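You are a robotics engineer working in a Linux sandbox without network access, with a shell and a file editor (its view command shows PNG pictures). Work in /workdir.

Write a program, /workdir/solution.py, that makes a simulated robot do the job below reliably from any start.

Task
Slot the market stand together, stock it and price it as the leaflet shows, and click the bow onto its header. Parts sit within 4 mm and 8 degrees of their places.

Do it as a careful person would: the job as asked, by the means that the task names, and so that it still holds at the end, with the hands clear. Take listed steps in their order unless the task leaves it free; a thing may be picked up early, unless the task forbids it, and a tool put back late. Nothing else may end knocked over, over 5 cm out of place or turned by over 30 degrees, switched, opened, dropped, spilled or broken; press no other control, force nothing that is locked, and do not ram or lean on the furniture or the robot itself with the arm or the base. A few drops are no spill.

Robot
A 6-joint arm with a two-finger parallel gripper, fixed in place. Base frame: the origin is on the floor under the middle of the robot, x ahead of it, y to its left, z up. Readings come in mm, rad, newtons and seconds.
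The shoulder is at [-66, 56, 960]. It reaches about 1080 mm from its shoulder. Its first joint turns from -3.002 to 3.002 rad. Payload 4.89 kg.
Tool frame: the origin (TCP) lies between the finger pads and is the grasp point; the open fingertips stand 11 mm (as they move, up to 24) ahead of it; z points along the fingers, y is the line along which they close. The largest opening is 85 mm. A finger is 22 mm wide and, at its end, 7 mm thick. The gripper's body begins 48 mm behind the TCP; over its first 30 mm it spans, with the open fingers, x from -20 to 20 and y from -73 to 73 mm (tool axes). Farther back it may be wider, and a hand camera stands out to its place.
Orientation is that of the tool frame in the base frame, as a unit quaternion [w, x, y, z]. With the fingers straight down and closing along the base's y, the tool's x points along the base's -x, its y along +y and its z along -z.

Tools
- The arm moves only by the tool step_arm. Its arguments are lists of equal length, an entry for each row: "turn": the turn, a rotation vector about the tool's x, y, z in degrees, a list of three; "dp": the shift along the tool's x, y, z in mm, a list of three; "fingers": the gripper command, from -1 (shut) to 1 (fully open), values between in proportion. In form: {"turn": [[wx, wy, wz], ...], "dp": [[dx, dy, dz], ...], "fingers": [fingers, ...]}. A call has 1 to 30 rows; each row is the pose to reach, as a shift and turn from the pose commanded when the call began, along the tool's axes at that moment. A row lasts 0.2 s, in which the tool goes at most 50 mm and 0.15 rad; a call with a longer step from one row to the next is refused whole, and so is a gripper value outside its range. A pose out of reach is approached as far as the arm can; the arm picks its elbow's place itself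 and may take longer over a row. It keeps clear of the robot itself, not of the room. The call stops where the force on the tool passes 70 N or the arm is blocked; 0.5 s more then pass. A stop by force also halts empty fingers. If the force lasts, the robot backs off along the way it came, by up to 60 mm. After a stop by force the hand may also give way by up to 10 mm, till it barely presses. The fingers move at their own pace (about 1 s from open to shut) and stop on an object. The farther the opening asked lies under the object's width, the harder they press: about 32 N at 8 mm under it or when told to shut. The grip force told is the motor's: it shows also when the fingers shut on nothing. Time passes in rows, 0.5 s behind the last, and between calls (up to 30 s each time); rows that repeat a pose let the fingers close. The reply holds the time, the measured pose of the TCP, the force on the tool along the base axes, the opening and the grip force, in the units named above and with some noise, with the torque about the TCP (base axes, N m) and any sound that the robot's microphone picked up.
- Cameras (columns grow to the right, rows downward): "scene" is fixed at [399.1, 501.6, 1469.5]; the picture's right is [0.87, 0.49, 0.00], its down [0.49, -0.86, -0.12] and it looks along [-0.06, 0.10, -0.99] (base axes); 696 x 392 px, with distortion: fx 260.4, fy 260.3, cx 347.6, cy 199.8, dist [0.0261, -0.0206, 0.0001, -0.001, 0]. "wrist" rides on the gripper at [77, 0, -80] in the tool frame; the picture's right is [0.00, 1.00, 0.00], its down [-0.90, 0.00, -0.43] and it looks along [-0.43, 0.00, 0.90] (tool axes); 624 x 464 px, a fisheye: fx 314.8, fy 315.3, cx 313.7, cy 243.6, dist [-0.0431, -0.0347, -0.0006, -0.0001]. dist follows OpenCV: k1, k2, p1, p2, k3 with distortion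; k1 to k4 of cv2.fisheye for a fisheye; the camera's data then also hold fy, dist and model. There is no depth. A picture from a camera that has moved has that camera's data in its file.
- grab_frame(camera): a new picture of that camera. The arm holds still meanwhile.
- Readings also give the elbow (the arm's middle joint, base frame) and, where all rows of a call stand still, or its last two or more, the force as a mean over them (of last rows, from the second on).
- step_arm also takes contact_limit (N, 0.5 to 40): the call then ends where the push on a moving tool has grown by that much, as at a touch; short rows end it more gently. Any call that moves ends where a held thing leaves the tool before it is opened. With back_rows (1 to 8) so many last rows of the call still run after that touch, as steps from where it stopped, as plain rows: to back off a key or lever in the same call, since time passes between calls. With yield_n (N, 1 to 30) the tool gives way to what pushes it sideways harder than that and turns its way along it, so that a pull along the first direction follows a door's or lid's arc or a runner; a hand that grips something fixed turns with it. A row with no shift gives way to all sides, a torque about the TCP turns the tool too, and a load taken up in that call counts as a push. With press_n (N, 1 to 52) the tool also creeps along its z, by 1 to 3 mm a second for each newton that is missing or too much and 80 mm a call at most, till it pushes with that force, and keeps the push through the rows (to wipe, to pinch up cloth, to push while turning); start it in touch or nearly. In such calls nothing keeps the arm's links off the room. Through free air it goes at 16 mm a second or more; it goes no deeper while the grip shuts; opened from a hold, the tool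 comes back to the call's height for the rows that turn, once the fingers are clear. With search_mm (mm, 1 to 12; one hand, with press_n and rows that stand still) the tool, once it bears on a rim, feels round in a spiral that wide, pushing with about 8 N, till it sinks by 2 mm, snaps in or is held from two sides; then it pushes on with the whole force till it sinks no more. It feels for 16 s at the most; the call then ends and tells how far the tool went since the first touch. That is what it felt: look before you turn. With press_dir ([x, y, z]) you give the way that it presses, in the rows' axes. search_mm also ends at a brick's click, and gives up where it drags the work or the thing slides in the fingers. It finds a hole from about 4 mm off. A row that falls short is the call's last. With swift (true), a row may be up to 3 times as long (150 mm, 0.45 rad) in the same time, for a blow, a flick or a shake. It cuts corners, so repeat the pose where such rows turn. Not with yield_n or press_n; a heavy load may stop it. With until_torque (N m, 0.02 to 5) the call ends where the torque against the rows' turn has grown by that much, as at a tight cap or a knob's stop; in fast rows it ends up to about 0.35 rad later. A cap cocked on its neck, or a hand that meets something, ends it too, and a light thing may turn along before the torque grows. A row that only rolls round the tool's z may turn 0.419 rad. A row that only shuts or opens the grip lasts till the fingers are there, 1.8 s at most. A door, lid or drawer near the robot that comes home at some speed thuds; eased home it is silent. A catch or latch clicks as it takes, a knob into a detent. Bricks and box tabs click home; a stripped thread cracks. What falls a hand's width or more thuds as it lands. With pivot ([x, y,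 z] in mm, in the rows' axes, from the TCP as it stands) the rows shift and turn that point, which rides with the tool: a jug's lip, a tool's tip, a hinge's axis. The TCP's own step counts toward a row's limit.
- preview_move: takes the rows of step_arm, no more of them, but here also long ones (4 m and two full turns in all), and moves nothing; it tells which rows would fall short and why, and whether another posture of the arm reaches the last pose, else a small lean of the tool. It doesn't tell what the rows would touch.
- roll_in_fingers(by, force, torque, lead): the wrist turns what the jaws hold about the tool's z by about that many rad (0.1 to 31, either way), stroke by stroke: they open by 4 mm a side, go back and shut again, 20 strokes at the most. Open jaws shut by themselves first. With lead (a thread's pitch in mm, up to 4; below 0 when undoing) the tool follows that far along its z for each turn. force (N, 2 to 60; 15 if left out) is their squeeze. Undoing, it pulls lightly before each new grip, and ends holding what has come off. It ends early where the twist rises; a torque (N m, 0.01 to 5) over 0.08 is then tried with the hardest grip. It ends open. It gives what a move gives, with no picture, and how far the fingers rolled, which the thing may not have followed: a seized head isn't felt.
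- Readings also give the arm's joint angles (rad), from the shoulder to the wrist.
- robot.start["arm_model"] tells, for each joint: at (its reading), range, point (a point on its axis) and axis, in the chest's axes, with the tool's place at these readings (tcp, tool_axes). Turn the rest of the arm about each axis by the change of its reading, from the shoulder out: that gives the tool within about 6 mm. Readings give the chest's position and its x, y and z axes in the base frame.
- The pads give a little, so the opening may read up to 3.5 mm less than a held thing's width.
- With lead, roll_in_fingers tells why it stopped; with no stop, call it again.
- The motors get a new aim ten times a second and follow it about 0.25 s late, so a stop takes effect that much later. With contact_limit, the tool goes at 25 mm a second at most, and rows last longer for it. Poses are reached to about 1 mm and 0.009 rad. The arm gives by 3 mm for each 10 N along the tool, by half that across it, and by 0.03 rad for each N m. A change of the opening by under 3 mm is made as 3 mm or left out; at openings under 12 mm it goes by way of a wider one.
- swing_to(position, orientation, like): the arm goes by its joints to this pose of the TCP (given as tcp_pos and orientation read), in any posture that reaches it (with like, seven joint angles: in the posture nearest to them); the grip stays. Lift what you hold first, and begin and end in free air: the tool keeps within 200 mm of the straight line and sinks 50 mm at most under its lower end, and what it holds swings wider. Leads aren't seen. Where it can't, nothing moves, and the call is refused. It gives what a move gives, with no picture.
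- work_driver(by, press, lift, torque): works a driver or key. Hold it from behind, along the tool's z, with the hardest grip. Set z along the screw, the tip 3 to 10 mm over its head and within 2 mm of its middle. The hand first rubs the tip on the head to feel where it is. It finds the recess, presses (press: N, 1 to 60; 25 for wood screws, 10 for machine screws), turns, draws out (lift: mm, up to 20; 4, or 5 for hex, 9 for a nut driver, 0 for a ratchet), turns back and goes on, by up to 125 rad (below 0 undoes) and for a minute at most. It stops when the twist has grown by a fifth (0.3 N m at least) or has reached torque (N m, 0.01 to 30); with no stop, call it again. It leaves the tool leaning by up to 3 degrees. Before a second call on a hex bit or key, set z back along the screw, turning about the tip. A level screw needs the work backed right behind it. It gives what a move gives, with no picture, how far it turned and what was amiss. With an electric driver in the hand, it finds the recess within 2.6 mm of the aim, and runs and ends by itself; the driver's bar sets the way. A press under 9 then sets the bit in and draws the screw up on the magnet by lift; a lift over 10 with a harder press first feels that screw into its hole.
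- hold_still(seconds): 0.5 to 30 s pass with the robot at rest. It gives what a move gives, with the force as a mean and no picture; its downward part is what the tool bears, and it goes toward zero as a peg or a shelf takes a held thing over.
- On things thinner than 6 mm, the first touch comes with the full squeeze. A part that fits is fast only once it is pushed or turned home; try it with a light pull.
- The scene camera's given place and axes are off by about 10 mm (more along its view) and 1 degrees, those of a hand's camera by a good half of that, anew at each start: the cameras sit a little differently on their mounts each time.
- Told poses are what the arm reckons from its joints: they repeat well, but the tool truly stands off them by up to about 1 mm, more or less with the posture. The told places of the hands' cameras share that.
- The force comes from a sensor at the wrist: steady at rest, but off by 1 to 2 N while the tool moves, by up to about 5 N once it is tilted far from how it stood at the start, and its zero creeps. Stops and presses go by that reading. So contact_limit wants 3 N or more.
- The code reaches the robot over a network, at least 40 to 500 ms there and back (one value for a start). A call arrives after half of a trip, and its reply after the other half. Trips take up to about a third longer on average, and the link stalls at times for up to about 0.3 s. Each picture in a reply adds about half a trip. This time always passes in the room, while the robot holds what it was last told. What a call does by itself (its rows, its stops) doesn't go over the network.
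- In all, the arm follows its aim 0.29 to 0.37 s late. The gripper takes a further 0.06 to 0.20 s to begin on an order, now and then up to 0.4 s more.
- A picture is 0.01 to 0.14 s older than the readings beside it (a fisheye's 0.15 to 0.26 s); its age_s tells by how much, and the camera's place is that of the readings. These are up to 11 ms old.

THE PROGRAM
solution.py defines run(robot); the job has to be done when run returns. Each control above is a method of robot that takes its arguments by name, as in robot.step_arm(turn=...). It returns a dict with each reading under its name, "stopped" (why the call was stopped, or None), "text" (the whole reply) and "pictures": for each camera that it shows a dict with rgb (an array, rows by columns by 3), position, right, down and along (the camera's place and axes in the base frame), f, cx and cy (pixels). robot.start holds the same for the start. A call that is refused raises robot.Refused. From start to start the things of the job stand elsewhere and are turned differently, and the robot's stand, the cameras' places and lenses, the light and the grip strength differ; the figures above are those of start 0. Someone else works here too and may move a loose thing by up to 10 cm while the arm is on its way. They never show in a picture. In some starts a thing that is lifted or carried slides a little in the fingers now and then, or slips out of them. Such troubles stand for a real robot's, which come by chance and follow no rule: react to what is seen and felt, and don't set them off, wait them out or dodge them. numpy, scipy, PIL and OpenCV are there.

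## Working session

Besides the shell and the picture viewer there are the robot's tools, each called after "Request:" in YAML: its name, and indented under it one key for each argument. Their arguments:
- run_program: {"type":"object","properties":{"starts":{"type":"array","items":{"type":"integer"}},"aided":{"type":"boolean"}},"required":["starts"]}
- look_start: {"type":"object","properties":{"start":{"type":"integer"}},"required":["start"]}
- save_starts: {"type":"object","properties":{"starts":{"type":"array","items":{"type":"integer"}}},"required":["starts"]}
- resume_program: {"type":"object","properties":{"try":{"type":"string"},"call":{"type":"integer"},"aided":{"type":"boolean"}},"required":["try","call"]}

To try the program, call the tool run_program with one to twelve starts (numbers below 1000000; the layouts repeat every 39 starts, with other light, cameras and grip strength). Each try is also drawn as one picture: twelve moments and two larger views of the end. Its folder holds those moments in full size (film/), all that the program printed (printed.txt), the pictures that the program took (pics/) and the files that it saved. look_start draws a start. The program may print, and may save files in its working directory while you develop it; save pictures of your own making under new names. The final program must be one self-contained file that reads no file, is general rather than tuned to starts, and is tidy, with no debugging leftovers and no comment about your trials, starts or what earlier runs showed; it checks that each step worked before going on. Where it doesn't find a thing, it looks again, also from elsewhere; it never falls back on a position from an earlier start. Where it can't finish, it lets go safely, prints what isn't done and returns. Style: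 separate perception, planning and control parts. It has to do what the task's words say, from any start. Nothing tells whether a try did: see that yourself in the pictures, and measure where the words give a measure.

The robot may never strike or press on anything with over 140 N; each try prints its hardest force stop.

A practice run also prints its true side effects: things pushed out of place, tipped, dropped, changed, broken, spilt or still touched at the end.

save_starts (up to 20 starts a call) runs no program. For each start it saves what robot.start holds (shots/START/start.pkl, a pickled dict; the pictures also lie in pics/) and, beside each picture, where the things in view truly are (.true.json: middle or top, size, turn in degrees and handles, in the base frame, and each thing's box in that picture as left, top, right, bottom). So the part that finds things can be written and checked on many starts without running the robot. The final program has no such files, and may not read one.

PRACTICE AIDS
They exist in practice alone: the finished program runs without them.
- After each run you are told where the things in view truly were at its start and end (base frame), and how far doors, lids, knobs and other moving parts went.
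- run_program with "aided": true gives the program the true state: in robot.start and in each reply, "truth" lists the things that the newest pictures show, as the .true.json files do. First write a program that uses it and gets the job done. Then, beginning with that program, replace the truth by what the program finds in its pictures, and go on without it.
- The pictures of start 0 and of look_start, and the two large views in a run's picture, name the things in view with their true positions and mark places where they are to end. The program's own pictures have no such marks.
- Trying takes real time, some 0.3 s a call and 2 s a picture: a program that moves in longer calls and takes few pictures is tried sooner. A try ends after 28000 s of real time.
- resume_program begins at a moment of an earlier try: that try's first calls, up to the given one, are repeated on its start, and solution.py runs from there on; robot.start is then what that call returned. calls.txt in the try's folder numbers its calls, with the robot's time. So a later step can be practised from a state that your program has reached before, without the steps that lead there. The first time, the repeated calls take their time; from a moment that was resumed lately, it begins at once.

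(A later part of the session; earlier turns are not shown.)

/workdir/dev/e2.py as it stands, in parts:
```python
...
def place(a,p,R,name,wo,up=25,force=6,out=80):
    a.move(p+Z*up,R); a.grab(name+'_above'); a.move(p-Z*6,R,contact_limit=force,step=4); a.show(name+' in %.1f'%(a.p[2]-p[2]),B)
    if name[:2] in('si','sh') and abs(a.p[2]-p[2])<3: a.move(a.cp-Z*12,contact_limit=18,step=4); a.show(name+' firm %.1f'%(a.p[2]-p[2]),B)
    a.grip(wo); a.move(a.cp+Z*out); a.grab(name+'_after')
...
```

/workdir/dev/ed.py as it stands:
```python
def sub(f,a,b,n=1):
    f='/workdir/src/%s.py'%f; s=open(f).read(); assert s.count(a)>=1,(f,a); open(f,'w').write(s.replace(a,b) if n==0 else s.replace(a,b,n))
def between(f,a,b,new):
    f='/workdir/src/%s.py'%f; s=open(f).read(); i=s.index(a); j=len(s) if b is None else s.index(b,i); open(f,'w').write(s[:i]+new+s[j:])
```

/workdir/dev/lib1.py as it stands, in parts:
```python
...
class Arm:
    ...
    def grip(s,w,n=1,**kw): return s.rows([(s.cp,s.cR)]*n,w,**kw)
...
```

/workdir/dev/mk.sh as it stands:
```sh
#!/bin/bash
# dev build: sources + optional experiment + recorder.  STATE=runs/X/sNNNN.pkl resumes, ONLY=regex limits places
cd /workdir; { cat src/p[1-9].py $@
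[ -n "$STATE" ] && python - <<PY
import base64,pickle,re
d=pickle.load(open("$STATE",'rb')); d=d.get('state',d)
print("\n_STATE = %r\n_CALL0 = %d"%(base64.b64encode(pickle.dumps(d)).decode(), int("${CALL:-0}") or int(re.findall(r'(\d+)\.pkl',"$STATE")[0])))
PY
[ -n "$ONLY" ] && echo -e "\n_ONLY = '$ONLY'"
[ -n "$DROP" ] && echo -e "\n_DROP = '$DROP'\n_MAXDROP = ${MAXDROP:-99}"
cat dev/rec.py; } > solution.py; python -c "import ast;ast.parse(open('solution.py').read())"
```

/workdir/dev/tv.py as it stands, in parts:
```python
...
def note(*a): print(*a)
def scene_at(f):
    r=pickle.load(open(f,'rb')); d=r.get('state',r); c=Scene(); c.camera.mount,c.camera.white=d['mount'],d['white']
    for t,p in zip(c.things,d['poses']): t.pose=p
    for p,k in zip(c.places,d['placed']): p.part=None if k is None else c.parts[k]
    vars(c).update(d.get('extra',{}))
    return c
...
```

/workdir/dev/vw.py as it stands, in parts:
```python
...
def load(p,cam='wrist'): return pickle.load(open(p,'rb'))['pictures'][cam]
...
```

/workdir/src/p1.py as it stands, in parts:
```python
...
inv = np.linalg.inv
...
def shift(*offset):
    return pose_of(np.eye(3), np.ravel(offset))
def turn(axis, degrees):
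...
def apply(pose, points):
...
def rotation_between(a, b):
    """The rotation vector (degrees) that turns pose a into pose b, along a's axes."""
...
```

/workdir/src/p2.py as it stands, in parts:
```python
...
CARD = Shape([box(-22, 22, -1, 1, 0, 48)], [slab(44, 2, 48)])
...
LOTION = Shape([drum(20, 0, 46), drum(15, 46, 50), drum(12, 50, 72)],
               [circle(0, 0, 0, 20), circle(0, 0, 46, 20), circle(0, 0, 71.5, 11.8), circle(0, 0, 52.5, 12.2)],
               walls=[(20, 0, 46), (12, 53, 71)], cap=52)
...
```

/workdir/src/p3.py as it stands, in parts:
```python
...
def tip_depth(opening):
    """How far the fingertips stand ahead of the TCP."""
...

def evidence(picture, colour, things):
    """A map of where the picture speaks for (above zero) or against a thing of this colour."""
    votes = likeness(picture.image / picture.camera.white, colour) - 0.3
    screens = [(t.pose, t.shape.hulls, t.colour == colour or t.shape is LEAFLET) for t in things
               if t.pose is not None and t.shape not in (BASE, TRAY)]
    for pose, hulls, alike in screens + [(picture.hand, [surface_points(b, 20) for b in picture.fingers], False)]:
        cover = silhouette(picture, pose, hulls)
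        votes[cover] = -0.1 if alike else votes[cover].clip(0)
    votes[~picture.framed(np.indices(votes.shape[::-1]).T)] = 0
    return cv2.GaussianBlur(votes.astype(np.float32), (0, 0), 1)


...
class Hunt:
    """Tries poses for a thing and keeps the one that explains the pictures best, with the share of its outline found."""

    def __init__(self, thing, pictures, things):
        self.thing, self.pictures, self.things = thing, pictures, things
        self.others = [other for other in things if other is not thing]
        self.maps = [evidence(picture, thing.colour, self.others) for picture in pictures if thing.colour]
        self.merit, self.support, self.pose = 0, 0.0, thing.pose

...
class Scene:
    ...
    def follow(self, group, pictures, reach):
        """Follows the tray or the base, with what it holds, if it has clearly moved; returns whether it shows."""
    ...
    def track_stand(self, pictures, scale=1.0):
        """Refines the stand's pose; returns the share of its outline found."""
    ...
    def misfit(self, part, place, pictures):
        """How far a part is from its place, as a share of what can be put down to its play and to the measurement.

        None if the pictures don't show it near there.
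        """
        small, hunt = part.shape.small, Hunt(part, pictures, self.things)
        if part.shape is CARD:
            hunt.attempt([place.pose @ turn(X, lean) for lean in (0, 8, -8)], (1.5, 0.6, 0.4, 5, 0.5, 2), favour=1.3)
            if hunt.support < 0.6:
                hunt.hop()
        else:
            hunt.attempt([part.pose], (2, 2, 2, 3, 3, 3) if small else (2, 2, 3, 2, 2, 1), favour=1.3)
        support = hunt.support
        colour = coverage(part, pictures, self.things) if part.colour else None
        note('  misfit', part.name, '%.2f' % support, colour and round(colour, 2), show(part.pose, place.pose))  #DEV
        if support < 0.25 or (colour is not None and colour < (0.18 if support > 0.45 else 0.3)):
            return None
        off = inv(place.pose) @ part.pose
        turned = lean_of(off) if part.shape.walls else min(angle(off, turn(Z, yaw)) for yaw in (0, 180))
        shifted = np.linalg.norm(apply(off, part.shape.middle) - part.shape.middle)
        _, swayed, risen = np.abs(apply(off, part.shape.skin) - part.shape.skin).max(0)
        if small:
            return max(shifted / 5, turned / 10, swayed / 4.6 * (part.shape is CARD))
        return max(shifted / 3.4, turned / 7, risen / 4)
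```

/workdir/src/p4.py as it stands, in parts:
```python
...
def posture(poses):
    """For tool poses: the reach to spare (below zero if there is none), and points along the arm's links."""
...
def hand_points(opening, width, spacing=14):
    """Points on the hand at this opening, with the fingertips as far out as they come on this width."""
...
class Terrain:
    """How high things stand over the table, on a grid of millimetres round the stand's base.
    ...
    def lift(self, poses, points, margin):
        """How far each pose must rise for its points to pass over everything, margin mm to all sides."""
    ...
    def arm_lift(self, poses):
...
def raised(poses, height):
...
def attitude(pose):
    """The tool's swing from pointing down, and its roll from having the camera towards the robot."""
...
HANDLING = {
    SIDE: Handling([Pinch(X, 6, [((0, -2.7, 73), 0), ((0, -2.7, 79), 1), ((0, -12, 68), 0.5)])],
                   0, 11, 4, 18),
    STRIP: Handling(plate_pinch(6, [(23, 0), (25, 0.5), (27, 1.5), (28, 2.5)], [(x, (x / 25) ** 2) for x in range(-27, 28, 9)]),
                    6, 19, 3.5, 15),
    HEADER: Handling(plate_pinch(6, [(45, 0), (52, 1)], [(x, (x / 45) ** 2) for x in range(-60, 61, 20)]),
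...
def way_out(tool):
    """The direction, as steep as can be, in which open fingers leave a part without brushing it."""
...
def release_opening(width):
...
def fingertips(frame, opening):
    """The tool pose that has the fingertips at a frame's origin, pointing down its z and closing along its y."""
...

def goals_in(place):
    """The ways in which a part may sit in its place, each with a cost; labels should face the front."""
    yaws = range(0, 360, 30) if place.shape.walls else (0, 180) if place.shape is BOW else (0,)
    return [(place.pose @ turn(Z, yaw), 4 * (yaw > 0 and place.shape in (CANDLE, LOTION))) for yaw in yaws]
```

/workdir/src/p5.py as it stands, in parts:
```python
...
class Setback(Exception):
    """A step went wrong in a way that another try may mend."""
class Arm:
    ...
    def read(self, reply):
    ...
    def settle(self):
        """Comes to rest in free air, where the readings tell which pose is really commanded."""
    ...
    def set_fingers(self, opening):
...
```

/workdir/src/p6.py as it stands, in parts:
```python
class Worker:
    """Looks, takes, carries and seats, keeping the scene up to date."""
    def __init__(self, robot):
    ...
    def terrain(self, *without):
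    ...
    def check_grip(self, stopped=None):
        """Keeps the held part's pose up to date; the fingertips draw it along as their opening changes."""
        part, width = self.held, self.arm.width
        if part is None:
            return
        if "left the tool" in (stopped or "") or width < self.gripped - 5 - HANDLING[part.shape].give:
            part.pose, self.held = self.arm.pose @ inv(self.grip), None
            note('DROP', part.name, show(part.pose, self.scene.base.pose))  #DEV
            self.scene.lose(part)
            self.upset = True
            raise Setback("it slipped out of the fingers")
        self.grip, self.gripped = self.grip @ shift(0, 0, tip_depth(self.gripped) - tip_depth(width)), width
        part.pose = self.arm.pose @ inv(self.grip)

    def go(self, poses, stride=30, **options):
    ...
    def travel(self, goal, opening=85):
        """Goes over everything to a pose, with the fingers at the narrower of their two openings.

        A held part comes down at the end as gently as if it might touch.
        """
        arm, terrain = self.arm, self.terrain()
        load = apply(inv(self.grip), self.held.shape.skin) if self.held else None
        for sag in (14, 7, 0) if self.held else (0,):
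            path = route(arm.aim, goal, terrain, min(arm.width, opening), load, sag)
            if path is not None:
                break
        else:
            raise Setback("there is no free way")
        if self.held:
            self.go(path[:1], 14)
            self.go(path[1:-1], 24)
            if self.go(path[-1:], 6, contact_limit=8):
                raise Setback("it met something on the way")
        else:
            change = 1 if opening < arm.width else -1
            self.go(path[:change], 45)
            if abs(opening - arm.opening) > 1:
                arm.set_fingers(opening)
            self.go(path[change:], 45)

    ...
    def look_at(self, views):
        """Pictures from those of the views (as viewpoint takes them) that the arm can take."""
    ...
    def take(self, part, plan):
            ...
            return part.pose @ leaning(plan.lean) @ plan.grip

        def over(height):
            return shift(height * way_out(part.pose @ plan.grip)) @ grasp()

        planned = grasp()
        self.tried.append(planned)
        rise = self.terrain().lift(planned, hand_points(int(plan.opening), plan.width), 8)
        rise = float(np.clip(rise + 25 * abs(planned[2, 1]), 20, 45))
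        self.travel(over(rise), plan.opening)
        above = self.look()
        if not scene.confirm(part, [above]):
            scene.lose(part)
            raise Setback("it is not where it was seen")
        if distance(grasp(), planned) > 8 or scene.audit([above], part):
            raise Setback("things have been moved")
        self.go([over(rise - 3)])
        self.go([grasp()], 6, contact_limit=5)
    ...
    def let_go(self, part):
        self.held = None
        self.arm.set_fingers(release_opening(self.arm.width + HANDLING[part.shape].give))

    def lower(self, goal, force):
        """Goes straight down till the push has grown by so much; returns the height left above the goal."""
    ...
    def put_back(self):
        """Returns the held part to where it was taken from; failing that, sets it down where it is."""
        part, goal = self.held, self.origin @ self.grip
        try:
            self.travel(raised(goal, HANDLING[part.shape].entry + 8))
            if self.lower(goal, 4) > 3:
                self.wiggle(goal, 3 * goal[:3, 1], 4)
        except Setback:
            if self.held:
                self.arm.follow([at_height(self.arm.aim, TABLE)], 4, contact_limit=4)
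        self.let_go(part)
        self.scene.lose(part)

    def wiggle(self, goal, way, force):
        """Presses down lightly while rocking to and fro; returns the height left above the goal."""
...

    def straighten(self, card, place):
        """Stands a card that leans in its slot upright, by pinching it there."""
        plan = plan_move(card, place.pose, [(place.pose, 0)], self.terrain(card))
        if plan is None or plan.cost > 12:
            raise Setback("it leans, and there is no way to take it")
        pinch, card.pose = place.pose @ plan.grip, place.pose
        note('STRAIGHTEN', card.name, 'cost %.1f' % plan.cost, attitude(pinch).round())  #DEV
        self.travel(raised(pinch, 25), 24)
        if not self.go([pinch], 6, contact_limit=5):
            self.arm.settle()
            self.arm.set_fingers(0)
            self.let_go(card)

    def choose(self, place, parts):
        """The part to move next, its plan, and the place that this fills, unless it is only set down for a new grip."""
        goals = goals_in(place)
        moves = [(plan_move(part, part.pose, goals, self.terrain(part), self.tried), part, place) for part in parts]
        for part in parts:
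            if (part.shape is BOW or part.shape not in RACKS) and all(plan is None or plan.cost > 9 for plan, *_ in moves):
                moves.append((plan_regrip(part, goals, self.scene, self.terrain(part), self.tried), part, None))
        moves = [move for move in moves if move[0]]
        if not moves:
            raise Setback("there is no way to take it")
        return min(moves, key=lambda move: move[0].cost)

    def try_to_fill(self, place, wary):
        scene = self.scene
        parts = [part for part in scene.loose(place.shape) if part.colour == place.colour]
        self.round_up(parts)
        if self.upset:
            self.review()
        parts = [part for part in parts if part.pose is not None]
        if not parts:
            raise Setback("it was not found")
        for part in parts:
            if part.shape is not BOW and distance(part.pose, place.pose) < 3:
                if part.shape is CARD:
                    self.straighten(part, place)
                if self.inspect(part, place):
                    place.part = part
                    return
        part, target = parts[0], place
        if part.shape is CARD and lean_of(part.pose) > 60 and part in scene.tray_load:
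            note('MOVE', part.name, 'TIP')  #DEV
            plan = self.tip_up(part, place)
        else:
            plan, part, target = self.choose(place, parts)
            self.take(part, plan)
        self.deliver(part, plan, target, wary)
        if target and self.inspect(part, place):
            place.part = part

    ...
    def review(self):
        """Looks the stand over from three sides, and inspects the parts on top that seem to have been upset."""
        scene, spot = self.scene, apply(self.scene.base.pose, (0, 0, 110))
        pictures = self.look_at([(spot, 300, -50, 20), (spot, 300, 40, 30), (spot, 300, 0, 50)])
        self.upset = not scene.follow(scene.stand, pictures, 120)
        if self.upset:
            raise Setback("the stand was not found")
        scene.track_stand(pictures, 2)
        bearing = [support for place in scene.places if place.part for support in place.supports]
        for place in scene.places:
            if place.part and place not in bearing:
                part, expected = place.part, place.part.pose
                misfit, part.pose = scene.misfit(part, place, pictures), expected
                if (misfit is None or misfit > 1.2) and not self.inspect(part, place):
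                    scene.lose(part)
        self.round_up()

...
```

```bash
cd /workdir; python - <<'E'
exec(open('/workdir/dev/ed.py').read())
# staged carry
sub('p6','''        A held part comes down at the end as gently as if it might touch.
''','''        A held part goes in short stages, after each of which it has to feel the same,
        and comes down at the end as gently as if it might touch.
''')
sub('p6','''            self.go(path[:1], 14)
            self.go(path[1:-1], 24)
            if self.go(path[-1:], 6, contact_limit=8):
                raise Setback("it met something on the way")
''','''            self.go(path[:1], 14)
            for stage in np.array_split(path[:-1], 1 + len(path) // 4):
                before = arm.force
                self.go(stage, 24)
                if np.linalg.norm((arm.force - before)[:2]) > 3:
                    self.go(stage[::-1], 24)
                    raise Setback("it met something on the way")
            if self.go(path[-1:], 6, contact_limit=8):
                raise Setback("it met something on the way")
''')
sub('p6','''        if "left the tool" in (stopped or "") or width < self.gripped - 5 - HANDLING[part.shape].give:
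''','''        fallen = "left the tool" in (stopped or "")
        if part.shape is LOTION and not fallen and self.gripped > 35 and 22 < width < 27:
            self.grip, self.gripped = shift(-inv(part.pose)[:3, :3] @ Z * -30) @ self.grip, width
            part.pose = self.arm.pose @ inv(self.grip)
            raise Setback("it has slid down to its cap")
        if fallen or width < self.gripped - 5 - HANDLING[part.shape].give:
''')
sub('p6','''shift(-inv(part.pose)[:3, :3] @ Z * -30) @ self.grip''','''shift(Z * (60 - self.grip[2, 3] - tip_depth(width) * self.grip[2, 2])) @ self.grip''')
sub('p6','''            if self.lower(goal, 4) > 3:
                self.wiggle(goal, 3 * goal[:3, 1], 4)
''','''            if self.lower(raised(goal, -10), 4) > 13:
                self.wiggle(goal, 3 * goal[:3, 1], 4)
''')
sub('p6','''        self.arm.set_fingers(release_opening(self.arm.width + HANDLING[part.shape].give))
''','''        self.arm.set_fingers(release_opening(self.arm.width + HANDLING[part.shape].give))
        self.arm.follow([shift(20 * way_out(self.arm.aim)) @ self.arm.aim], 10)
''')
sub('p6','''        rise = float(np.clip(rise + 25 * abs(planned[2, 1]), 20, 45))
''','''        rise = float(max(min(rise + 25 * abs(planned[2, 1]), 45), rise, 20))
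''')
# evidence without decoys where the place is known
sub('p3','''def evidence(picture, colour, things):
    """A map of where the picture speaks for (above zero) or against a thing of this colour."""
''','''def evidence(picture, colour, things, searching):
    """A map of where the picture speaks for (above zero) or against a thing of this colour.

    In a search, the colour doesn't count where the leaflet or a thing of the same colour may account for it.
    """
''')
sub('p3','votes[cover] = -0.1 if alike else','votes[cover] = -0.1 if alike and searching else')
sub('p3','''    def __init__(self, thing, pictures, things):
        self.thing, self.pictures''','''    def __init__(self, thing, pictures, things, searching=True):
        self.thing, self.pictures''')
sub('p3','evidence(picture, thing.colour, self.others) for','evidence(picture, thing.colour, self.others, searching) for')
sub('p3','small, hunt = part.shape.small, Hunt(part, pictures, self.things)','small, hunt = part.shape.small, Hunt(part, pictures, self.things, searching=False)')
E
grep -n "60 - self.grip" src/p6.py; STATE=runs/054_start6072/s0569.pkl ONLY='yellow card' dev/mk.sh
```

```text
22:            self.grip, self.gripped = shift(Z * (60 - self.grip[2, 3] - tip_depth(width) * self.grip[2, 2])) @ self.grip, width
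```

Request:
resume_program:
  try: "054_start6072"
  call: 569

```text
start 6072: the program ran to its end; ended at 961 s after 37 calls; force stops 0; side effects: none; picture: runs/055_start6072/film.png
truly, at the start (base frame, mm): plywood stand base middle [475.0, 669.0, 769.0], turned -45.0 degrees; stepped side middle [592.0, 529.0, 884.0], turned -47.0 degrees; stepped side middle [616.0, 503.0, 884.0], turned -47.0 degrees; pink header board middle [804.0, 550.0, 799.0], turned -47.0 degrees; teal name strip middle [782.0, 531.0, 781.0], turned -47.0 degrees; white stand shelf middle [192.0, 823.0, 783.0], turned -45.0 degrees; pink bath fizzer middle [660.0, 389.0, 790.0], turned -47.0 degrees; blue bath fizzer middle [702.0, 343.0, 790.0], turned -47.0 degrees; yellow bath fizzer middle [605.0, 429.0, 790.0], turned -129.0 degrees; yellow price card middle [613.0, 358.0, 792.0], turned -47.0 degrees; white stand shelf middle [252.0, 883.0, 783.0], turned -45.0 degrees; green votive candle middle [751.0, 388.0, 793.0], turned -47.0 degrees; orange votive candle middle [667.0, 479.0, 793.0], turned -47.0 degrees; purple votive candle middle [709.0, 433.0, 793.0], turned -47.0 degrees; green price card middle [651.0, 316.0, 792.0], turned -47.0 degrees; white stand shelf middle [313.0, 943.0, 783.0], turned -45.0 degrees
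truly, at the end (base frame, mm): plywood stand base middle [449.0, 643.0, 769.0], turned -45.0 degrees; stepped side middle [370.0, 721.0, 883.0], turned -45.0 degrees; stepped side middle [528.0, 562.0, 883.0], turned -45.0 degrees; pink header board middle [804.0, 550.0, 799.0], turned -47.0 degrees; teal name strip middle [375.0, 569.0, 794.0], turned -45.0 degrees; white stand shelf middle [404.0, 597.0, 815.0], turned -45.0 degrees; pink bath fizzer middle [348.0, 652.0, 835.0], turned -78.0 degrees; blue bath fizzer middle [385.0, 616.0, 835.0], turned 15.0 degrees; yellow bath fizzer middle [422.0, 577.0, 835.0], turned -97.0 degrees; yellow price card middle [454.0, 536.0, 836.0], turned -45.0 degrees; white stand shelf middle [447.0, 641.0, 850.0], turned -45.0 degrees; green votive candle middle [392.0, 695.0, 872.0], turned -44.0 degrees; orange votive candle middle [428.0, 660.0, 872.0], turned -46.0 degrees; purple votive candle middle [465.0, 621.0, 872.0], turned -46.0 degrees; green price card middle [651.0, 317.0, 792.0], turned -47.0 degrees; white stand shelf middle [491.0, 684.0, 885.0], turned -45.0 degrees
calls 606 pics 5 cpu 1 time 960.2
```

```bash
cd /workdir; cat runs/055_start6072/log.txt | cut -c1-130; cut -c1-150 runs/055_start6072/steps.txt | sed 's/  */ /g' | sed -n 12,34p
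```

```text
FILL yellow card after call 569
MOVE yellow card cost 0.5 [ 0.  0. 33.] 0 16.0 [ 0. -0. 95.]
   pic 0 call 574 t 916.6
  confirm yellow card 0.73 0.9 [ 0.3 -1.2 -0. ] [-1.9  0.  -0.1]
   pic 1 call 578 t 920.9
  confirm yellow card 0.85 0.8 [-0.  -0.3  0. ] [-0.7  0.  -0.1]
  confirm yellow card 0.77 0.81 [ 0.  -0.2 -0. ] [-0.2 -0.  -0.2]
  gripped yellow card 2.0 [ 0.4 -0.3  0.5] [ 0.1 -0.1  0.3]
   pic 2 call 583 t 926.6
   pic 3 call 594 t 941.9
  confirm front shelf 0.68 None [ 0.2  0.1 -0. ] [0. 0. 0.]
  place moved [ 0.7  0.4 -0. ] [0. 0. 0.]
  seat 0 left 0.3 [0.2 0.6 1.5]
    firm 0.3 [0.4 1.  1.4]
   pic 4 call 606 t 960.2
  misfit yellow card 0.80 0.81 [ 0.1 -0.7  0.1] [-1.7 -0.  -0.1]
  confirm yellow card 0.84 0.82 [-0.5  0.3  0. ] [-0.6  0.  -0. ]
584 928.7 rows 4 [ -0.1 -4. -53.6] [ 0. -0. 0.] -1.0 -> [614.4, 361.3, 894.2] [-0.1, 1.1, 0.1] [-0.14, 0.02, 0.0] 2.0 23.6 [0.38, 0.54, 0.0, 1.51
585 930.6 rows 4 [34.2 -0.4 -0.1] [-0.6 -0.2 -0.3] -1.0 -> [591.8, 386.1, 894.9] [-0.3, 1.1, 0.1] [-0.15, -0.01, 0.01] 2.0 23.4 [0.43, 0.53, 0.0, 1.
586 932.3 rows 4 [45.6 -0.3 -0.2] [-0.8 -0.2 -0.4] -1.0 -> [560.2, 419.2, 894.7] [0.7, 1.4, 0.8] [-0.18, 0.11, 0.01] 2.0 23.6 [0.5, 0.51, 0.0, 1.56,
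587 933.8 rows 3 [34.2 0. -0.2] [-0.6 -0.1 -0.4] -1.0 -> [537.3, 444.3, 894.7] [0.4, 0.7, 0.4] [-0.08, 0.07, 0.0] 2.0 23.6 [0.55, 0.51, 0.0, 1.57,
588 935.2 rows 3 [34.2 0.3 -0.3] [-0.6 0. -0.4] -1.0 -> [513.4, 469.9, 894.7] [0.6, 0.9, 0.7] [-0.09, 0.1, -0.01] 2.0 23.8 [0.6, 0.51, 0.0, 1.58,
589 936.7 rows 3 [34.2 0.3 -6.3] [-0.6 0.1 -0.4] -1.0 -> [490.0, 494.9, 900.7] [0.0, 1.6, 0.4] [-0.2, 0.01, 0.01] 2.0 23.8 [0.65, 0.5, 0.0, 1.57, 
590 938.2 rows 3 [34.2 0.7 -0.2] [-0.6 0.1 -0.4] -1.0 -> [467.0, 520.1, 900.6] [0.3, 1.1, 0.8] [-0.14, 0.07, 0.01] 2.0 23.4 [0.7, 0.5, 0.0, 1.57, 
591 939.7 rows 3 [22.8 0.6 -0. ] [-0.4 0.1 -0.2] -1.0 -> [451.5, 536.6, 900.6] [-0.3, 0.5, 1.0] [-0.04, -0.02, 0.0] 2.0 23.1 [0.74, 0.51, 0.0, 1.5
592 940.8 rows 1 [0. 0. 4.] [-0. 0. -0.] -1.0 {'contact_limit': 8} -> [451.8, 536.5, 896.9] [-0.9, 0.5, 1.4] [-0.06, -0.1, 0.01] 2.0 23.3 [0.74, 0.5
593 941.9 rows 1 [-0. 0. 0.] [0. 0. 0.] -1.0 -> [451.7, 536.5, 896.7] [-0.7, 0.8, 1.2] [-0.09, -0.07, 0.01] 2.0 23.8 [0.74, 0.51, 0.0, 1.57, 2.09,
595 943.9 rows 3 [-0.7 0.3 13. ] [ 0. 0. -0.] -1.0 {'contact_limit': 6} -> [452.7, 536.4, 883.4] [0.2, 1.0, 0.5] [-0.14, 0.04, 0.01] 2.0 23.2 [0.74
596 944.9 rows 1 [0. 0. 0.] [0. 0. 0.] -1.0 -> [452.7, 536.4, 883.6] [0.2, 0.8, 0.1] [-0.11, 0.06, 0.01] 2.0 23.8 [0.74, 0.53, 0.0, 1.58, 2.12, 1.57
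597 946.0 rows 1 [ 0. -0. 1.] [0. 0. 0.] -1.0 -> [452.7, 536.5, 882.9] [-0.2, 1.2, 0.7] [-0.16, 0.0, 0.01] 2.0 23.3 [0.74, 0.53, 0.0, 1.58, 2.12, 1
598 948.0 rows 5 [ 0. -0. 18.2] [0. 0. 0.] -1.0 {'contact_limit': 4} -> [452.7, 536.4, 869.1] [0.2, 0.6, 1.5] [-0.05, 0.04, 0.01] 2.0 23.4 stopped i
599 949.2 rows 1 [ 0. -0. 3.9] [0. 0. 0.] -1.0 {'contact_limit': 2} -> [452.7, 536.3, 869.1] [0.4, 1.0, 1.4] [-0.11, 0.06, 0.01] 2.0 23.6 stopped i
600 950.5 rows 1 [-0. -0. 0.] [0. 0. 0.] -0.67 -> [452.7, 536.3, 869.2] [0.3, 0.6, 1.2] [-0.08, 0.06, 0.01] 14.0 0.0 [0.74, 0.55, 0.0, 1.6, 2.15, 1
601 952.0 rows 3 [ -0.1 0. -20. ] [0. 0. 0.] -0.67 -> [452.7, 536.1, 888.9] [-0.4, 1.2, 0.4] [-0.17, -0.03, -0.01] 14.0 0.1 [0.74, 0.52, 0.0, 1.5
602 956.0 rows 15 [ -2.6 -25.2 -59.4] [-20.3 -18.3 -93.5] -0.67 -> [436.1, 516.5, 948.2] [-1.2, 0.1, 0.2] [0.01, -0.13, -0.07] 14.0 0.0 [0.7, 0.29, 
603 958.0 rows 1 [0. 0. 0.] [0. 0. 0.] 1.0 -> [436.1, 516.5, 948.2] [-1.5, -0.1, 0.2] [0.03, -0.17, -0.08] 85.3 0.0 [0.7, 0.29, 0.0, 1.94, 2.64, 1.5
604 959.1 rows 1 [0. 0. 0.] [ 0. -0. 0.] 1.0 -> [436.1, 516.5, 948.1] [-1.4, -0.2, 0.1] [0.06, -0.15, -0.07] 85.3 0.1 [0.7, 0.29, 0.0, 1.94, 2.64, 
605 960.2 rows 1 [0. 0. 0.] [0. 0. 0.] 1.0 -> [436.1, 516.5, 948.1] [-1.4, -0.5, 0.3] [0.08, -0.15, -0.06] 85.3 0.0 [0.7, 0.29, 0.0, 1.94, 2.64, 1.5
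```

```bash
cd /workdir; python - <<'E'
exec(open('/workdir/dev/ed.py').read())
between('p6','    def straighten(self, card, place):','    def choose(self','''    def straighten(self, card, place):
        """Stands a card that leans in its slot upright, by closing the fingers round its top."""
        arm, lean = self.arm, rotation_between(place.pose, card.pose)[0]
        pose, opening = plan_straighten(place.pose @ shift(0, 0.8 * np.sign(lean), 0), self.terrain(card))
        if pose is None:
            raise Setback("it leans, and there is no way to take it")
        note('STRAIGHTEN', card.name, 'lean %.1f' % lean, opening, attitude(pose).round())  #DEV
        card.pose = place.pose
        self.travel(shift(25 * way_out(pose)) @ pose, 30)
        if not self.go([pose], 6, contact_limit=5):
            arm.settle()
            arm.set_fingers(14)
            arm.set_fingers(opening)
            self.let_go(card)

''')
sub('p4','''def goals_in(place):''','''def plan_straighten(upright, terrain):
    """A tool pose round the top of a card that stands in this pose, and the opening to close to.

    Under the header the hand has to lean forwards; then it can't pinch, and only hems the card's edge in.
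    """
    for tilt, depth, opening in ((0, 15, 0), (15, 6, 4), (22, 6, 4.5)):
        for swing, spin in itertools.product((0, 15, 30, -15), (0, 180)):
            frame = upright @ shift(0, 0, CARD.high[2]) @ turn(X, tilt) @ turn(Y, swing) @ shift(0, 0, -depth)
            pose = fingertips(frame @ turn(Z, spin), opening)
            if (posture(np.array([pose, raised(pose, 30)]))[0].min() > 4 and terrain.arm_lift(pose) < 0
                    and terrain.lift(pose, hand_points(30, 0, 5), 2) < 0):
                return pose, opening
    return None, None


def goals_in(place):''')
sub('p3','''        if small:
            return max(shifted / 5, turned / 10, swayed / 4.6 * (part.shape is CARD))
        return max(shifted / 3.4, turned / 7, risen / 4)''','''        if part.shape is CARD:
            return max(shifted / 5, turned / 6, swayed / 4.6)
        return max(shifted / 5, turned / 10) if small else max(shifted / 3.4, turned / 7, risen / 4)''')
sub('p6','misfit > 1.2) and not','misfit > 0.9) and not')
E
cat dev/ed.py; sed -n '/def straighten/,/def choose/p' src/p6.py | tail -5
cat > dev/t60.py <<'E'
exec(open('/workdir/dev/tv.py').read())
for f in sorted(glob.glob('/workdir/runs/05[4]_*')+glob.glob('/workdir/runs/04[45]_*')):
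    s=sorted(glob.glob(f+'/s*.pkl'))[-1]
    c=scene_at(s); o=[]
    for pl in c.places:
        if pl.shape is CARD and pl.part and c.places[-1].part:
            T=Terrain(c.base,c.tray,[t for t in c.things if t is not pl.part])
            p,op=plan_straighten(pl.pose,T)
            o.append(None if p is None else (op,attitude(p).round().tolist()))
    print(f[-14:],*o)
E
python dev/t60.py
```

```text
def sub(f,a,b,n=1):
    f='/workdir/src/%s.py'%f; s=open(f).read(); assert s.count(a)>=1,(f,a); open(f,'w').write(s.replace(a,b) if n==0 else s.replace(a,b,n))
def between(f,a,b,new):
    f='/workdir/src/%s.py'%f; s=open(f).read(); i=s.index(a); j=len(s) if b is None else s.index(b,i); open(f,'w').write(s[:i]+new+s[j:])
            arm.set_fingers(14)
            arm.set_fingers(opening)
            self.let_go(card)

    def choose(self, place, parts):
/044_start5101 (0, [-0.0, -0.0, 94.0]) (0, [-0.0, -0.0, 94.0]) (4, [15.0, -1.0, 94.0])
/044_start5126
/044_start5148 (0, [-0.0, -0.0, 94.0]) (0, [-0.0, -0.0, 93.0]) (4, [15.0, -1.0, 93.0])
/044_start5189 (0, [-0.0, -0.0, 98.0]) (0, [-0.0, -0.0, 97.0]) (4, [15.0, -2.0, 97.0])
/044_start5229 (0, [0.0, -0.0, 82.0]) (0, [0.0, -0.0, 83.0]) (4, [15.0, 2.0, 84.0])
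/044_start5269 (0, [-0.0, -0.0, 108.0]) (0, [-0.0, -0.0, 106.0]) (4, [15.0, -4.0, 105.0])
/044_start5309 (0, [-0.0, -0.0, 103.0]) (0, [-0.0, -0.0, 101.0]) (4, [15.0, -3.0, 101.0])
/044_start5349 (0, [-0.0, -0.0, 104.0]) (0, [-0.0, -0.0, 102.0]) (4, [15.0, -3.0, 102.0])
/044_start5389 (0, [-0.0, -0.0, 103.0]) (0, [-0.0, -0.0, 102.0]) (4, [15.0, -3.0, 101.0])
/044_start5429 (0, [-0.0, -0.0, 92.0]) (0, [-0.0, -0.0, 92.0]) (4, [15.0, -1.0, 92.0])
/044_start5469 (0, [-0.0, -0.0, 109.0]) (0, [-0.0, -0.0, 107.0]) (4, [14.0, -4.0, 106.0])
/044_start5509 (0, [-0.0, -0.0, 94.0]) (0, [-0.0, -0.0, 94.0]) (4, [15.0, -1.0, 93.0])
/045_start5555 (0, [0.0, -0.0, 89.0]) (0, [0.0, -0.0, 89.0]) (4, [15.0, 0.0, 89.0])
/045_start5583 (0, [-0.0, -0.0, 104.0]) (0, [-0.0, -0.0, 103.0]) (4, [15.0, -3.0, 102.0])
/045_start5627 (0, [-0.0, -0.0, 103.0]) (0, [-0.0, -0.0, 102.0]) (4, [15.0, -3.0, 101.0])
/045_start5667 (0, [-0.0, -0.0, 100.0]) (4, [15.0, -2.0, 98.0])
/045_start5707 (0, [-0.0, -0.0, 94.0]) (0, [-0.0, -0.0, 94.0]) (4, [15.0, -1.0, 94.0])
/045_start5747 (0, [-0.0, -0.0, 99.0]) (4, [15.0, -2.0, 98.0])
/045_start5787 (0, [-0.0, -0.0, 95.0]) (0, [-0.0, -0.0, 95.0]) (4, [15.0, -1.0, 94.0])
/045_start5827 (0, [-0.0, -0.0, 98.0]) (4, [15.0, -2.0, 97.0])
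/045_start5869 (0, [-0.0, -0.0, 96.0]) (0, [-0.0, -0.0, 95.0]) (4, [15.0, -1.0, 95.0])
/045_start5909 (0, [-0.0, -0.0, 91.0]) (0, [-0.0, -0.0, 91.0]) (4, [15.0, -0.0, 91.0])
/045_start5950 (0, [-0.0, -0.0, 105.0]) (0, [-0.0, -0.0, 104.0]) (4, [15.0, -3.0, 103.0])
/045_start5992 (0, [-0.0, -0.0, 108.0]) (0, [-0.0, -0.0, 106.0]) (4, [14.0, -4.0, 105.0])
/054_start6032 (0, [-0.0, -0.0, 94.0]) (0, [-0.0, -0.0, 94.0]) (4, [15.0, -1.0, 93.0])
/054_start6072 (0, [-0.0, -0.0, 95.0]) (0, [-0.0, -0.0, 95.0]) (4, [15.0, -1.0, 94.0])
/054_start6112 (0, [-0.0, -0.0, 98.0]) (0, [-0.0, -0.0, 97.0]) (4, [15.0, -2.0, 96.0])
/054_start6152 (0, [-0.0, -0.0, 110.0]) (0, [-0.0, -0.0, 108.0]) (4, [14.0, -4.0, 107.0])
/054_start6192 (0, [-0.0, -0.0, 98.0]) (0, [-0.0, -0.0, 97.0])
/054_start6235 (0, [-0.0, -0.0, 96.0]) (0, [-0.0, -0.0, 95.0]) (4, [15.0, -1.0, 95.0])
/054_start6278 (0, [-0.0, -0.0, 91.0]) (0, [-0.0, -0.0, 91.0]) (4, [15.0, -0.0, 91.0])
/054_start6279 (0, [-0.0, -0.0, 94.0]) (0, [-0.0, -0.0, 93.0]) (4, [15.0, -1.0, 93.0])
/054_start6319 (0, [-0.0, -0.0, 100.0]) (0, [-0.0, -0.0, 100.0])
/054_start6359 (0, [-0.0, -0.0, 98.0]) (0, [-0.0, -0.0, 97.0]) (4, [15.0, -2.0, 97.0])
/054_start6399 (0, [0.0, -0.0, 83.0]) (0, [0.0, -0.0, 84.0]) (4, [15.0, 2.0, 84.0])
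/054_start6439
```

```bash
cd /workdir; STATE=runs/054_start6192/s1046.pkl ONLY='blue card' dev/mk.sh
```

```text
(no output)
```

Request:
resume_program:
  try: "054_start6192"
  call: 1046
  aided: true

```text
start 6192: the program ran to its end; ended at 1524 s after 14 calls; force stops 0; side effects: none; picture: runs/056_start6192/film.png
truly, at the start (base frame, mm): plywood stand base middle [437.0, 703.0, 769.0], turned -44.0 degrees; stepped side middle [568.0, 580.0, 884.0], turned -50.0 degrees; stepped side middle [592.0, 553.0, 884.0], turned -50.0 degrees; pink header board middle [781.0, 593.0, 799.0], turned -50.0 degrees; teal name strip middle [759.0, 574.0, 781.0], turned -50.0 degrees; white stand shelf middle [159.0, 837.0, 783.0], turned -43.0 degrees; pink bath fizzer middle [631.0, 437.0, 790.0], turned -50.0 degrees; blue bath fizzer middle [671.0, 390.0, 790.0], turned -50.0 degrees; yellow bath fizzer middle [591.0, 485.0, 790.0], turned -50.0 degrees; yellow price card middle [583.0, 409.0, 792.0], turned -50.0 degrees; white stand shelf middle [217.0, 899.0, 783.0], turned -43.0 degrees; green votive candle middle [722.0, 433.0, 793.0], turned -50.0 degrees; orange votive candle middle [642.0, 527.0, 793.0], turned -50.0 degrees; purple votive candle middle [682.0, 480.0, 793.0], turned -50.0 degrees; green price card middle [619.0, 365.0, 792.0], turned -50.0 degrees; white stand shelf middle [275.0, 961.0, 783.0], turned -43.0 degrees
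truly, at the end (base frame, mm): plywood stand base middle [424.0, 690.0, 769.0], turned -44.0 degrees; stepped side middle [504.0, 611.0, 883.0], turned -45.0 degrees; stepped side middle [344.0, 768.0, 883.0], turned -45.0 degrees; pink header board middle [497.0, 764.0, 992.0], turned -45.0 degrees; teal name strip middle [351.0, 616.0, 794.0], turned -44.0 degrees; white stand shelf middle [379.0, 644.0, 815.0], turned -45.0 degrees; pink bath fizzer middle [323.0, 699.0, 835.0], turned 16.0 degrees; blue bath fizzer middle [360.0, 662.0, 835.0], turned 15.0 degrees; yellow bath fizzer middle [397.0, 625.0, 835.0], turned -14.0 degrees; yellow price card middle [428.0, 583.0, 836.0], turned -45.0 degrees; white stand shelf middle [423.0, 688.0, 850.0], turned -45.0 degrees; green votive candle middle [367.0, 742.0, 872.0], turned -44.0 degrees; orange votive candle middle [403.0, 706.0, 872.0], turned -45.0 degrees; purple votive candle middle [441.0, 669.0, 872.0], turned -45.0 degrees; green price card middle [473.0, 627.0, 871.0], turned -45.0 degrees; white stand shelf middle [466.0, 732.0, 885.0], turned -45.0 degrees
calls 1060 pics 1 cpu 1 time 1524.3
```

```bash
cd /workdir; STATE=runs/054_start6319/s1146.pkl ONLY='blue card' dev/mk.sh
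```

```text
(no output)
```

Request:
resume_program:
  try: "054_start6319"
  call: 1146
  aided: true

```text
start 6319: the program ran to its end; ended at 1998 s after 14 calls; force stops 0; side effects: none; picture: runs/057_start6319/film.png
truly, at the start (base frame, mm): plywood stand base middle [325.0, 595.0, 769.0], turned -44.0 degrees; stepped side middle [451.0, 463.0, 884.0], turned -45.0 degrees; stepped side middle [477.0, 437.0, 884.0], turned -45.0 degrees; pink header board middle [663.0, 493.0, 799.0], turned -45.0 degrees; teal name strip middle [642.0, 472.0, 781.0], turned -45.0 degrees; white stand shelf middle [26.0, 774.0, 783.0], turned -44.0 degrees; pink bath fizzer middle [526.0, 325.0, 790.0], turned -45.0 degrees; blue bath fizzer middle [570.0, 281.0, 790.0], turned -45.0 degrees; yellow bath fizzer middle [482.0, 369.0, 790.0], turned -45.0 degrees; yellow price card middle [480.0, 293.0, 792.0], turned -45.0 degrees; white stand shelf middle [85.0, 835.0, 783.0], turned -44.0 degrees; green votive candle middle [621.0, 315.0, 793.0], turned 144.0 degrees; orange votive candle middle [529.0, 416.0, 793.0], turned -45.0 degrees; purple votive candle middle [572.0, 383.0, 793.0], turned 46.0 degrees; green price card middle [520.0, 253.0, 792.0], turned -45.0 degrees; white stand shelf middle [145.0, 896.0, 783.0], turned -44.0 degrees
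truly, at the end (base frame, mm): plywood stand base middle [325.0, 595.0, 769.0], turned -44.0 degrees; stepped side middle [405.0, 517.0, 883.0], turned -45.0 degrees; stepped side middle [245.0, 674.0, 883.0], turned -45.0 degrees; pink header board middle [399.0, 669.0, 992.0], turned -45.0 degrees; teal name strip middle [252.0, 521.0, 794.0], turned -44.0 degrees; white stand shelf middle [324.0, 594.0, 850.0], turned -44.0 degrees; pink bath fizzer middle [225.0, 604.0, 835.0], turned 17.0 degrees; blue bath fizzer middle [262.0, 568.0, 835.0], turned 15.0 degrees; yellow bath fizzer middle [300.0, 532.0, 835.0], turned 15.0 degrees; yellow price card middle [332.0, 490.0, 836.0], turned -44.0 degrees; white stand shelf middle [281.0, 550.0, 815.0], turned -44.0 degrees; green votive candle middle [268.0, 648.0, 872.0], turned 145.0 degrees; orange votive candle middle [305.0, 613.0, 872.0], turned -44.0 degrees; purple votive candle middle [343.0, 575.0, 872.0], turned 48.0 degrees; green price card middle [375.0, 534.0, 871.0], turned -44.0 degrees; white stand shelf middle [368.0, 638.0, 885.0], turned -44.0 degrees
calls 1160 pics 1 cpu 1 time 1997.5
```

```bash
cd /workdir; for r in runs/056* runs/057*; do echo $r; cut -c1-130 $r/log.txt | head -20; python - $r <<'E'
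import sys,glob,pickle
f=sorted(glob.glob(sys.argv[1]+'/p*.pkl'))
if f:
    t=pickle.load(open(f[-1],'rb')).get('truth') or []
    for q in t:
        if 'blue price' in q['name'] or 'shelf' in q['name']: print({k:v for k,v in q.items() if k!='box'})
E
done
```

```text
runs/056_start6192
FILL blue card after call 1046
STRAIGHTEN blue card lean -10.6 4 [15. -2. 97.]
   pic 0 call 1060 t 1524.3
  misfit blue card 0.67 0.81 [ 0.5 -0.1  0. ] [ 0.1 -0.  -0. ]
  confirm blue card 0.70 0.81 [ 0.3 -0.2 -0. ] [-0.  0.  0.]
{'name': 'white stand shelf', 'centre': [379.0, 644.0, 815.0], 'size': [256.0, 56.0, 14.0], 'yaw': -45.0, 'tilt': 0, 'foot_top_z': [808.0, 822.0]}
{'name': 'white stand shelf', 'centre': [423.0, 688.0, 850.0], 'size': [256.0, 56.0, 14.0], 'yaw': -45.0, 'tilt': 0, 'foot_top_z': [843.0, 857.0]}
{'name': 'white stand shelf', 'centre': [466.0, 732.0, 885.0], 'size': [256.0, 56.0, 14.0], 'yaw': -45.0, 'tilt': 0, 'foot_top_z': [878.0, 892.0]}
runs/057_start6319
FILL blue card after call 1146
STRAIGHTEN blue card lean 8.7 4 [15. -2. 98.]
   pic 0 call 1160 t 1997.5
  misfit blue card 0.70 0.81 [-0.3 -2.1  0.2] [-5.3 -0.1  0.1]
  confirm blue card 0.59 0.79 [-0.3  0.2  0.1] [-0.2 -0.  -0.1]
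{'name': 'white stand shelf', 'centre': [324.0, 594.0, 850.0], 'size': [256.0, 56.0, 14.0], 'yaw': -44.0, 'tilt': 0, 'foot_top_z': [843.0, 857.0]}
{'name': 'white stand shelf', 'centre': [281.0, 550.0, 815.0], 'size': [256.0, 56.0, 14.0], 'yaw': -44.0, 'tilt': 0, 'foot_top_z': [808.0, 822.0]}
{'name': 'white stand shelf', 'centre': [368.0, 638.0, 885.0], 'size': [256.0, 56.0, 14.0], 'yaw': -44.0, 'tilt': 0, 'foot_top_z': [878.0, 892.0]}
```

```bash
cd /workdir; cat > dev/x_side.py <<'E'


def _side(w):
    c = w.scene
    for pl in c.places:
        if pl.name == 'blue card':
            spot = apply(pl.pose, CARD.middle)
            pics = w.look_at([(spot, 200, 0, 35, 55), (spot, 200, 0, 50, 30)])
            card = [p for p in c.parts if p.name == pl.name][0]; card.pose = pl.pose
            c.track_stand(pics); c.misfit(card, pl, pics)
    return {}
Worker.build = _side
E
STATE=runs/057_start6319/s1160.pkl dev/mk.sh dev/x_side.py
```

```text
(no output)
```

Request:
resume_program:
  try: "057_start6319"
  call: 14

```text
start 6319: the program ran to its end; ended at 35 s after 8 calls; force stops 0; side effects: none; picture: runs/058_start6319/film.png
truly, at the start (base frame, mm): plywood stand base middle [325.0, 595.0, 769.0], turned -44.0 degrees; stepped side middle [451.0, 463.0, 884.0], turned -45.0 degrees; stepped side middle [477.0, 437.0, 884.0], turned -45.0 degrees; pink header board middle [663.0, 493.0, 799.0], turned -45.0 degrees; teal name strip middle [642.0, 472.0, 781.0], turned -45.0 degrees; white stand shelf middle [26.0, 774.0, 783.0], turned -44.0 degrees; pink bath fizzer middle [526.0, 325.0, 790.0], turned -45.0 degrees; blue bath fizzer middle [570.0, 281.0, 790.0], turned -45.0 degrees; yellow bath fizzer middle [482.0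, 369.0, 790.0], turned -45.0 degrees; yellow price card middle [480.0, 293.0, 792.0], turned -45.0 degrees; white stand shelf middle [85.0, 835.0, 783.0], turned -44.0 degrees; green votive candle middle [621.0, 315.0, 793.0], turned 144.0 degrees; orange votive candle middle [529.0, 416.0, 793.0], turned -45.0 degrees; purple votive candle middle [572.0, 383.0, 793.0], turned 46.0 degrees; green price card middle [520.0, 253.0, 792.0], turned -45.0 degrees; white stand shelf middle [145.0, 896.0, 783.0], turned -44.0 degrees
truly, at the end (base frame, mm): plywood stand base middle [325.0, 595.0, 769.0], turned -44.0 degrees; stepped side middle [443.0, 470.0, 884.0], turned -45.0 degrees; stepped side middle [478.0, 438.0, 884.0], turned -45.0 degrees; pink header board middle [663.0, 493.0, 799.0], turned -45.0 degrees; teal name strip middle [642.0, 472.0, 781.0], turned -45.0 degrees; white stand shelf middle [26.0, 774.0, 783.0], turned -44.0 degrees; pink bath fizzer middle [526.0, 325.0, 790.0], turned -45.0 degrees; blue bath fizzer middle [570.0, 281.0, 790.0], turned -45.0 degrees; yellow bath fizzer middle [482.0, 369.0, 790.0], turned -45.0 degrees; yellow price card middle [480.0, 293.0, 792.0], turned -45.0 degrees; white stand shelf middle [85.0, 835.0, 783.0], turned -44.0 degrees; green votive candle middle [621.0, 315.0, 793.0], turned 144.0 degrees; orange votive candle middle [529.0, 416.0, 793.0], turned -45.0 degrees; purple votive candle middle [572.0, 383.0, 793.0], turned 46.0 degrees; green price card middle [520.0, 253.0, 792.0], turned -45.0 degrees; white stand shelf middle [145.0, 896.0, 783.0], turned -44.0 degrees
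calls 1168 pics 2 cpu 2 time 34.6
```

```bash
cd /workdir; python - <<'E'
import pickle,cv2,numpy as np,glob
fs=[sorted(glob.glob('runs/054_start6319/p*.pkl'))[k] for k in range(0)]
import re
L=open('runs/054_start6319/log.txt').read().split('\n')
k=[int(re.findall(r'pic (\d+)',l)[0]) for l in L[:679] if ' pic ' in l][-1]
ims=[pickle.load(open(f,'rb'))['pictures']['wrist']['rgb'] for f in ('runs/054_start6319/p%03d.pkl'%k,'runs/057_start6319/p000.pkl')]
ims=[cv2.resize(i[::-1,::-1,::-1][170:400,190:430],None,fx=2.5,fy=2.5,interpolation=cv2.INTER_CUBIC) for i in ims]
cv2.imwrite('view/m.png',np.hstack(ims))
E
grep "FILL blue lotion" runs/054_start6439/log.txt | head -1; ls runs/054_start6439/s04*.pkl
```

```text
FILL blue lotion after call 475
runs/054_start6439/s0414.pkl
runs/054_start6439/s0444.pkl
runs/054_start6439/s0475.pkl
```

View /workdir/view/m.png

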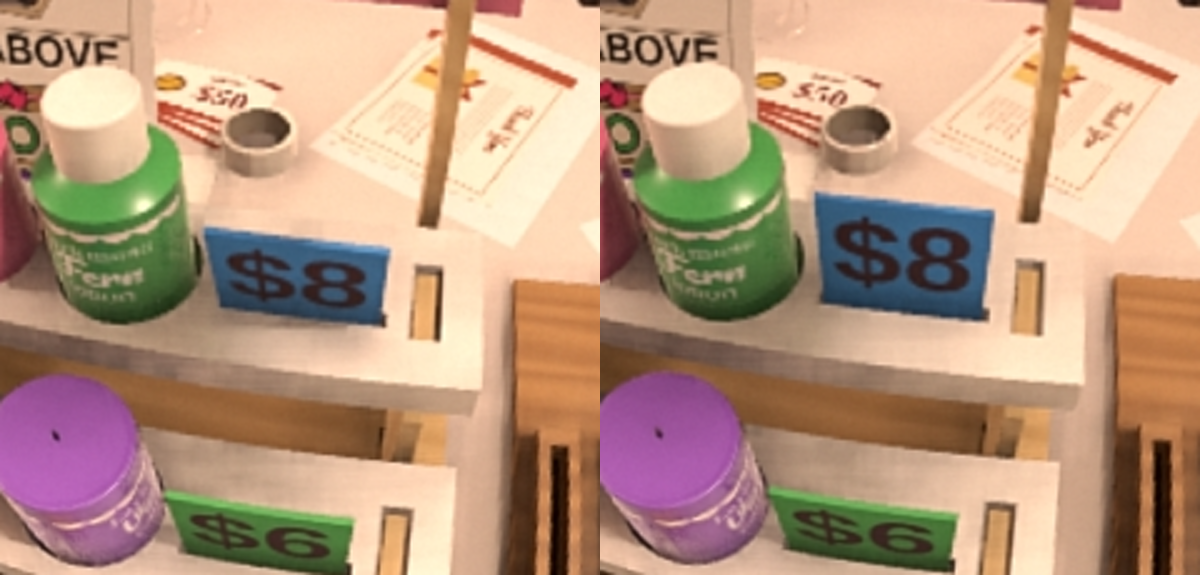

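```bash
cd /workdir; STATE=runs/054_start6439/s0475.pkl ONLY='blue lotion' dev/mk.sh
```

```text
(no output)
```

Request:
resume_program:
  try: "054_start6439"
  call: 475

```text
start 6439: the program ran to its end; ended at 804 s after 92 calls; force stops 0; side effects: none; picture: runs/059_start6439/film.png
truly, at the start (base frame, mm): plywood stand base middle [272.0, 629.0, 769.0], turned -46.0 degrees; stepped side middle [416.0, 498.0, 884.0], turned -45.0 degrees; stepped side middle [441.0, 473.0, 884.0], turned -45.0 degrees; pink header board middle [627.0, 528.0, 799.0], turned -45.0 degrees; teal name strip middle [606.0, 508.0, 781.0], turned -45.0 degrees; white stand shelf middle [1.0, 790.0, 783.0], turned -43.0 degrees; pink bath fizzer middle [491.0, 361.0, 790.0], turned -45.0 degrees; blue bath fizzer middle [534.0, 317.0, 790.0], turned -45.0 degrees; yellow bath fizzer middle [447.0, 405.0, 790.0], turned -45.0 degrees; yellow price card middle [444.0, 329.0, 792.0], turned -45.0 degrees; white stand shelf middle [60.0, 851.0, 783.0], turned -43.0 degrees; green votive candle middle [581.0, 364.0, 793.0], turned -45.0 degrees; orange votive candle middle [493.0, 451.0, 793.0], turned -45.0 degrees; purple votive candle middle [537.0, 408.0, 793.0], turned -45.0 degrees; green price card middle [485.0, 288.0, 792.0], turned -45.0 degrees; white stand shelf middle [118.0, 913.0, 783.0], turned -43.0 degrees
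truly, at the end (base frame, mm): plywood stand base middle [272.0, 629.0, 769.0], turned -46.0 degrees; stepped side middle [350.0, 549.0, 883.0], turned -46.0 degrees; stepped side middle [193.0, 709.0, 883.0], turned -46.0 degrees; pink header board middle [618.0, 536.0, 799.0], turned -44.0 degrees; teal name strip middle [198.0, 556.0, 794.0], turned -46.0 degrees; white stand shelf middle [227.0, 584.0, 815.0], turned -46.0 degrees; pink bath fizzer middle [172.0, 639.0, 835.0], turned 15.0 degrees; blue bath fizzer middle [209.0, 603.0, 835.0], turned -15.0 degrees; yellow bath fizzer middle [246.0, 565.0, 835.0], turned -15.0 degrees; yellow price card middle [439.0, 333.0, 792.0], turned -44.0 degrees; white stand shelf middle [270.0, 627.0, 850.0], turned -46.0 degrees; green votive candle middle [215.0, 682.0, 872.0], turned -45.0 degrees; orange votive candle middle [251.0, 646.0, 872.0], turned -42.0 degrees; purple votive candle middle [289.0, 608.0, 872.0], turned -49.0 degrees; green price card middle [480.0, 293.0, 792.0], turned -44.0 degrees; white stand shelf middle [315.0, 671.0, 885.0], turned -45.0 degrees
calls 567 pics 15 cpu 8 time 804.0
```

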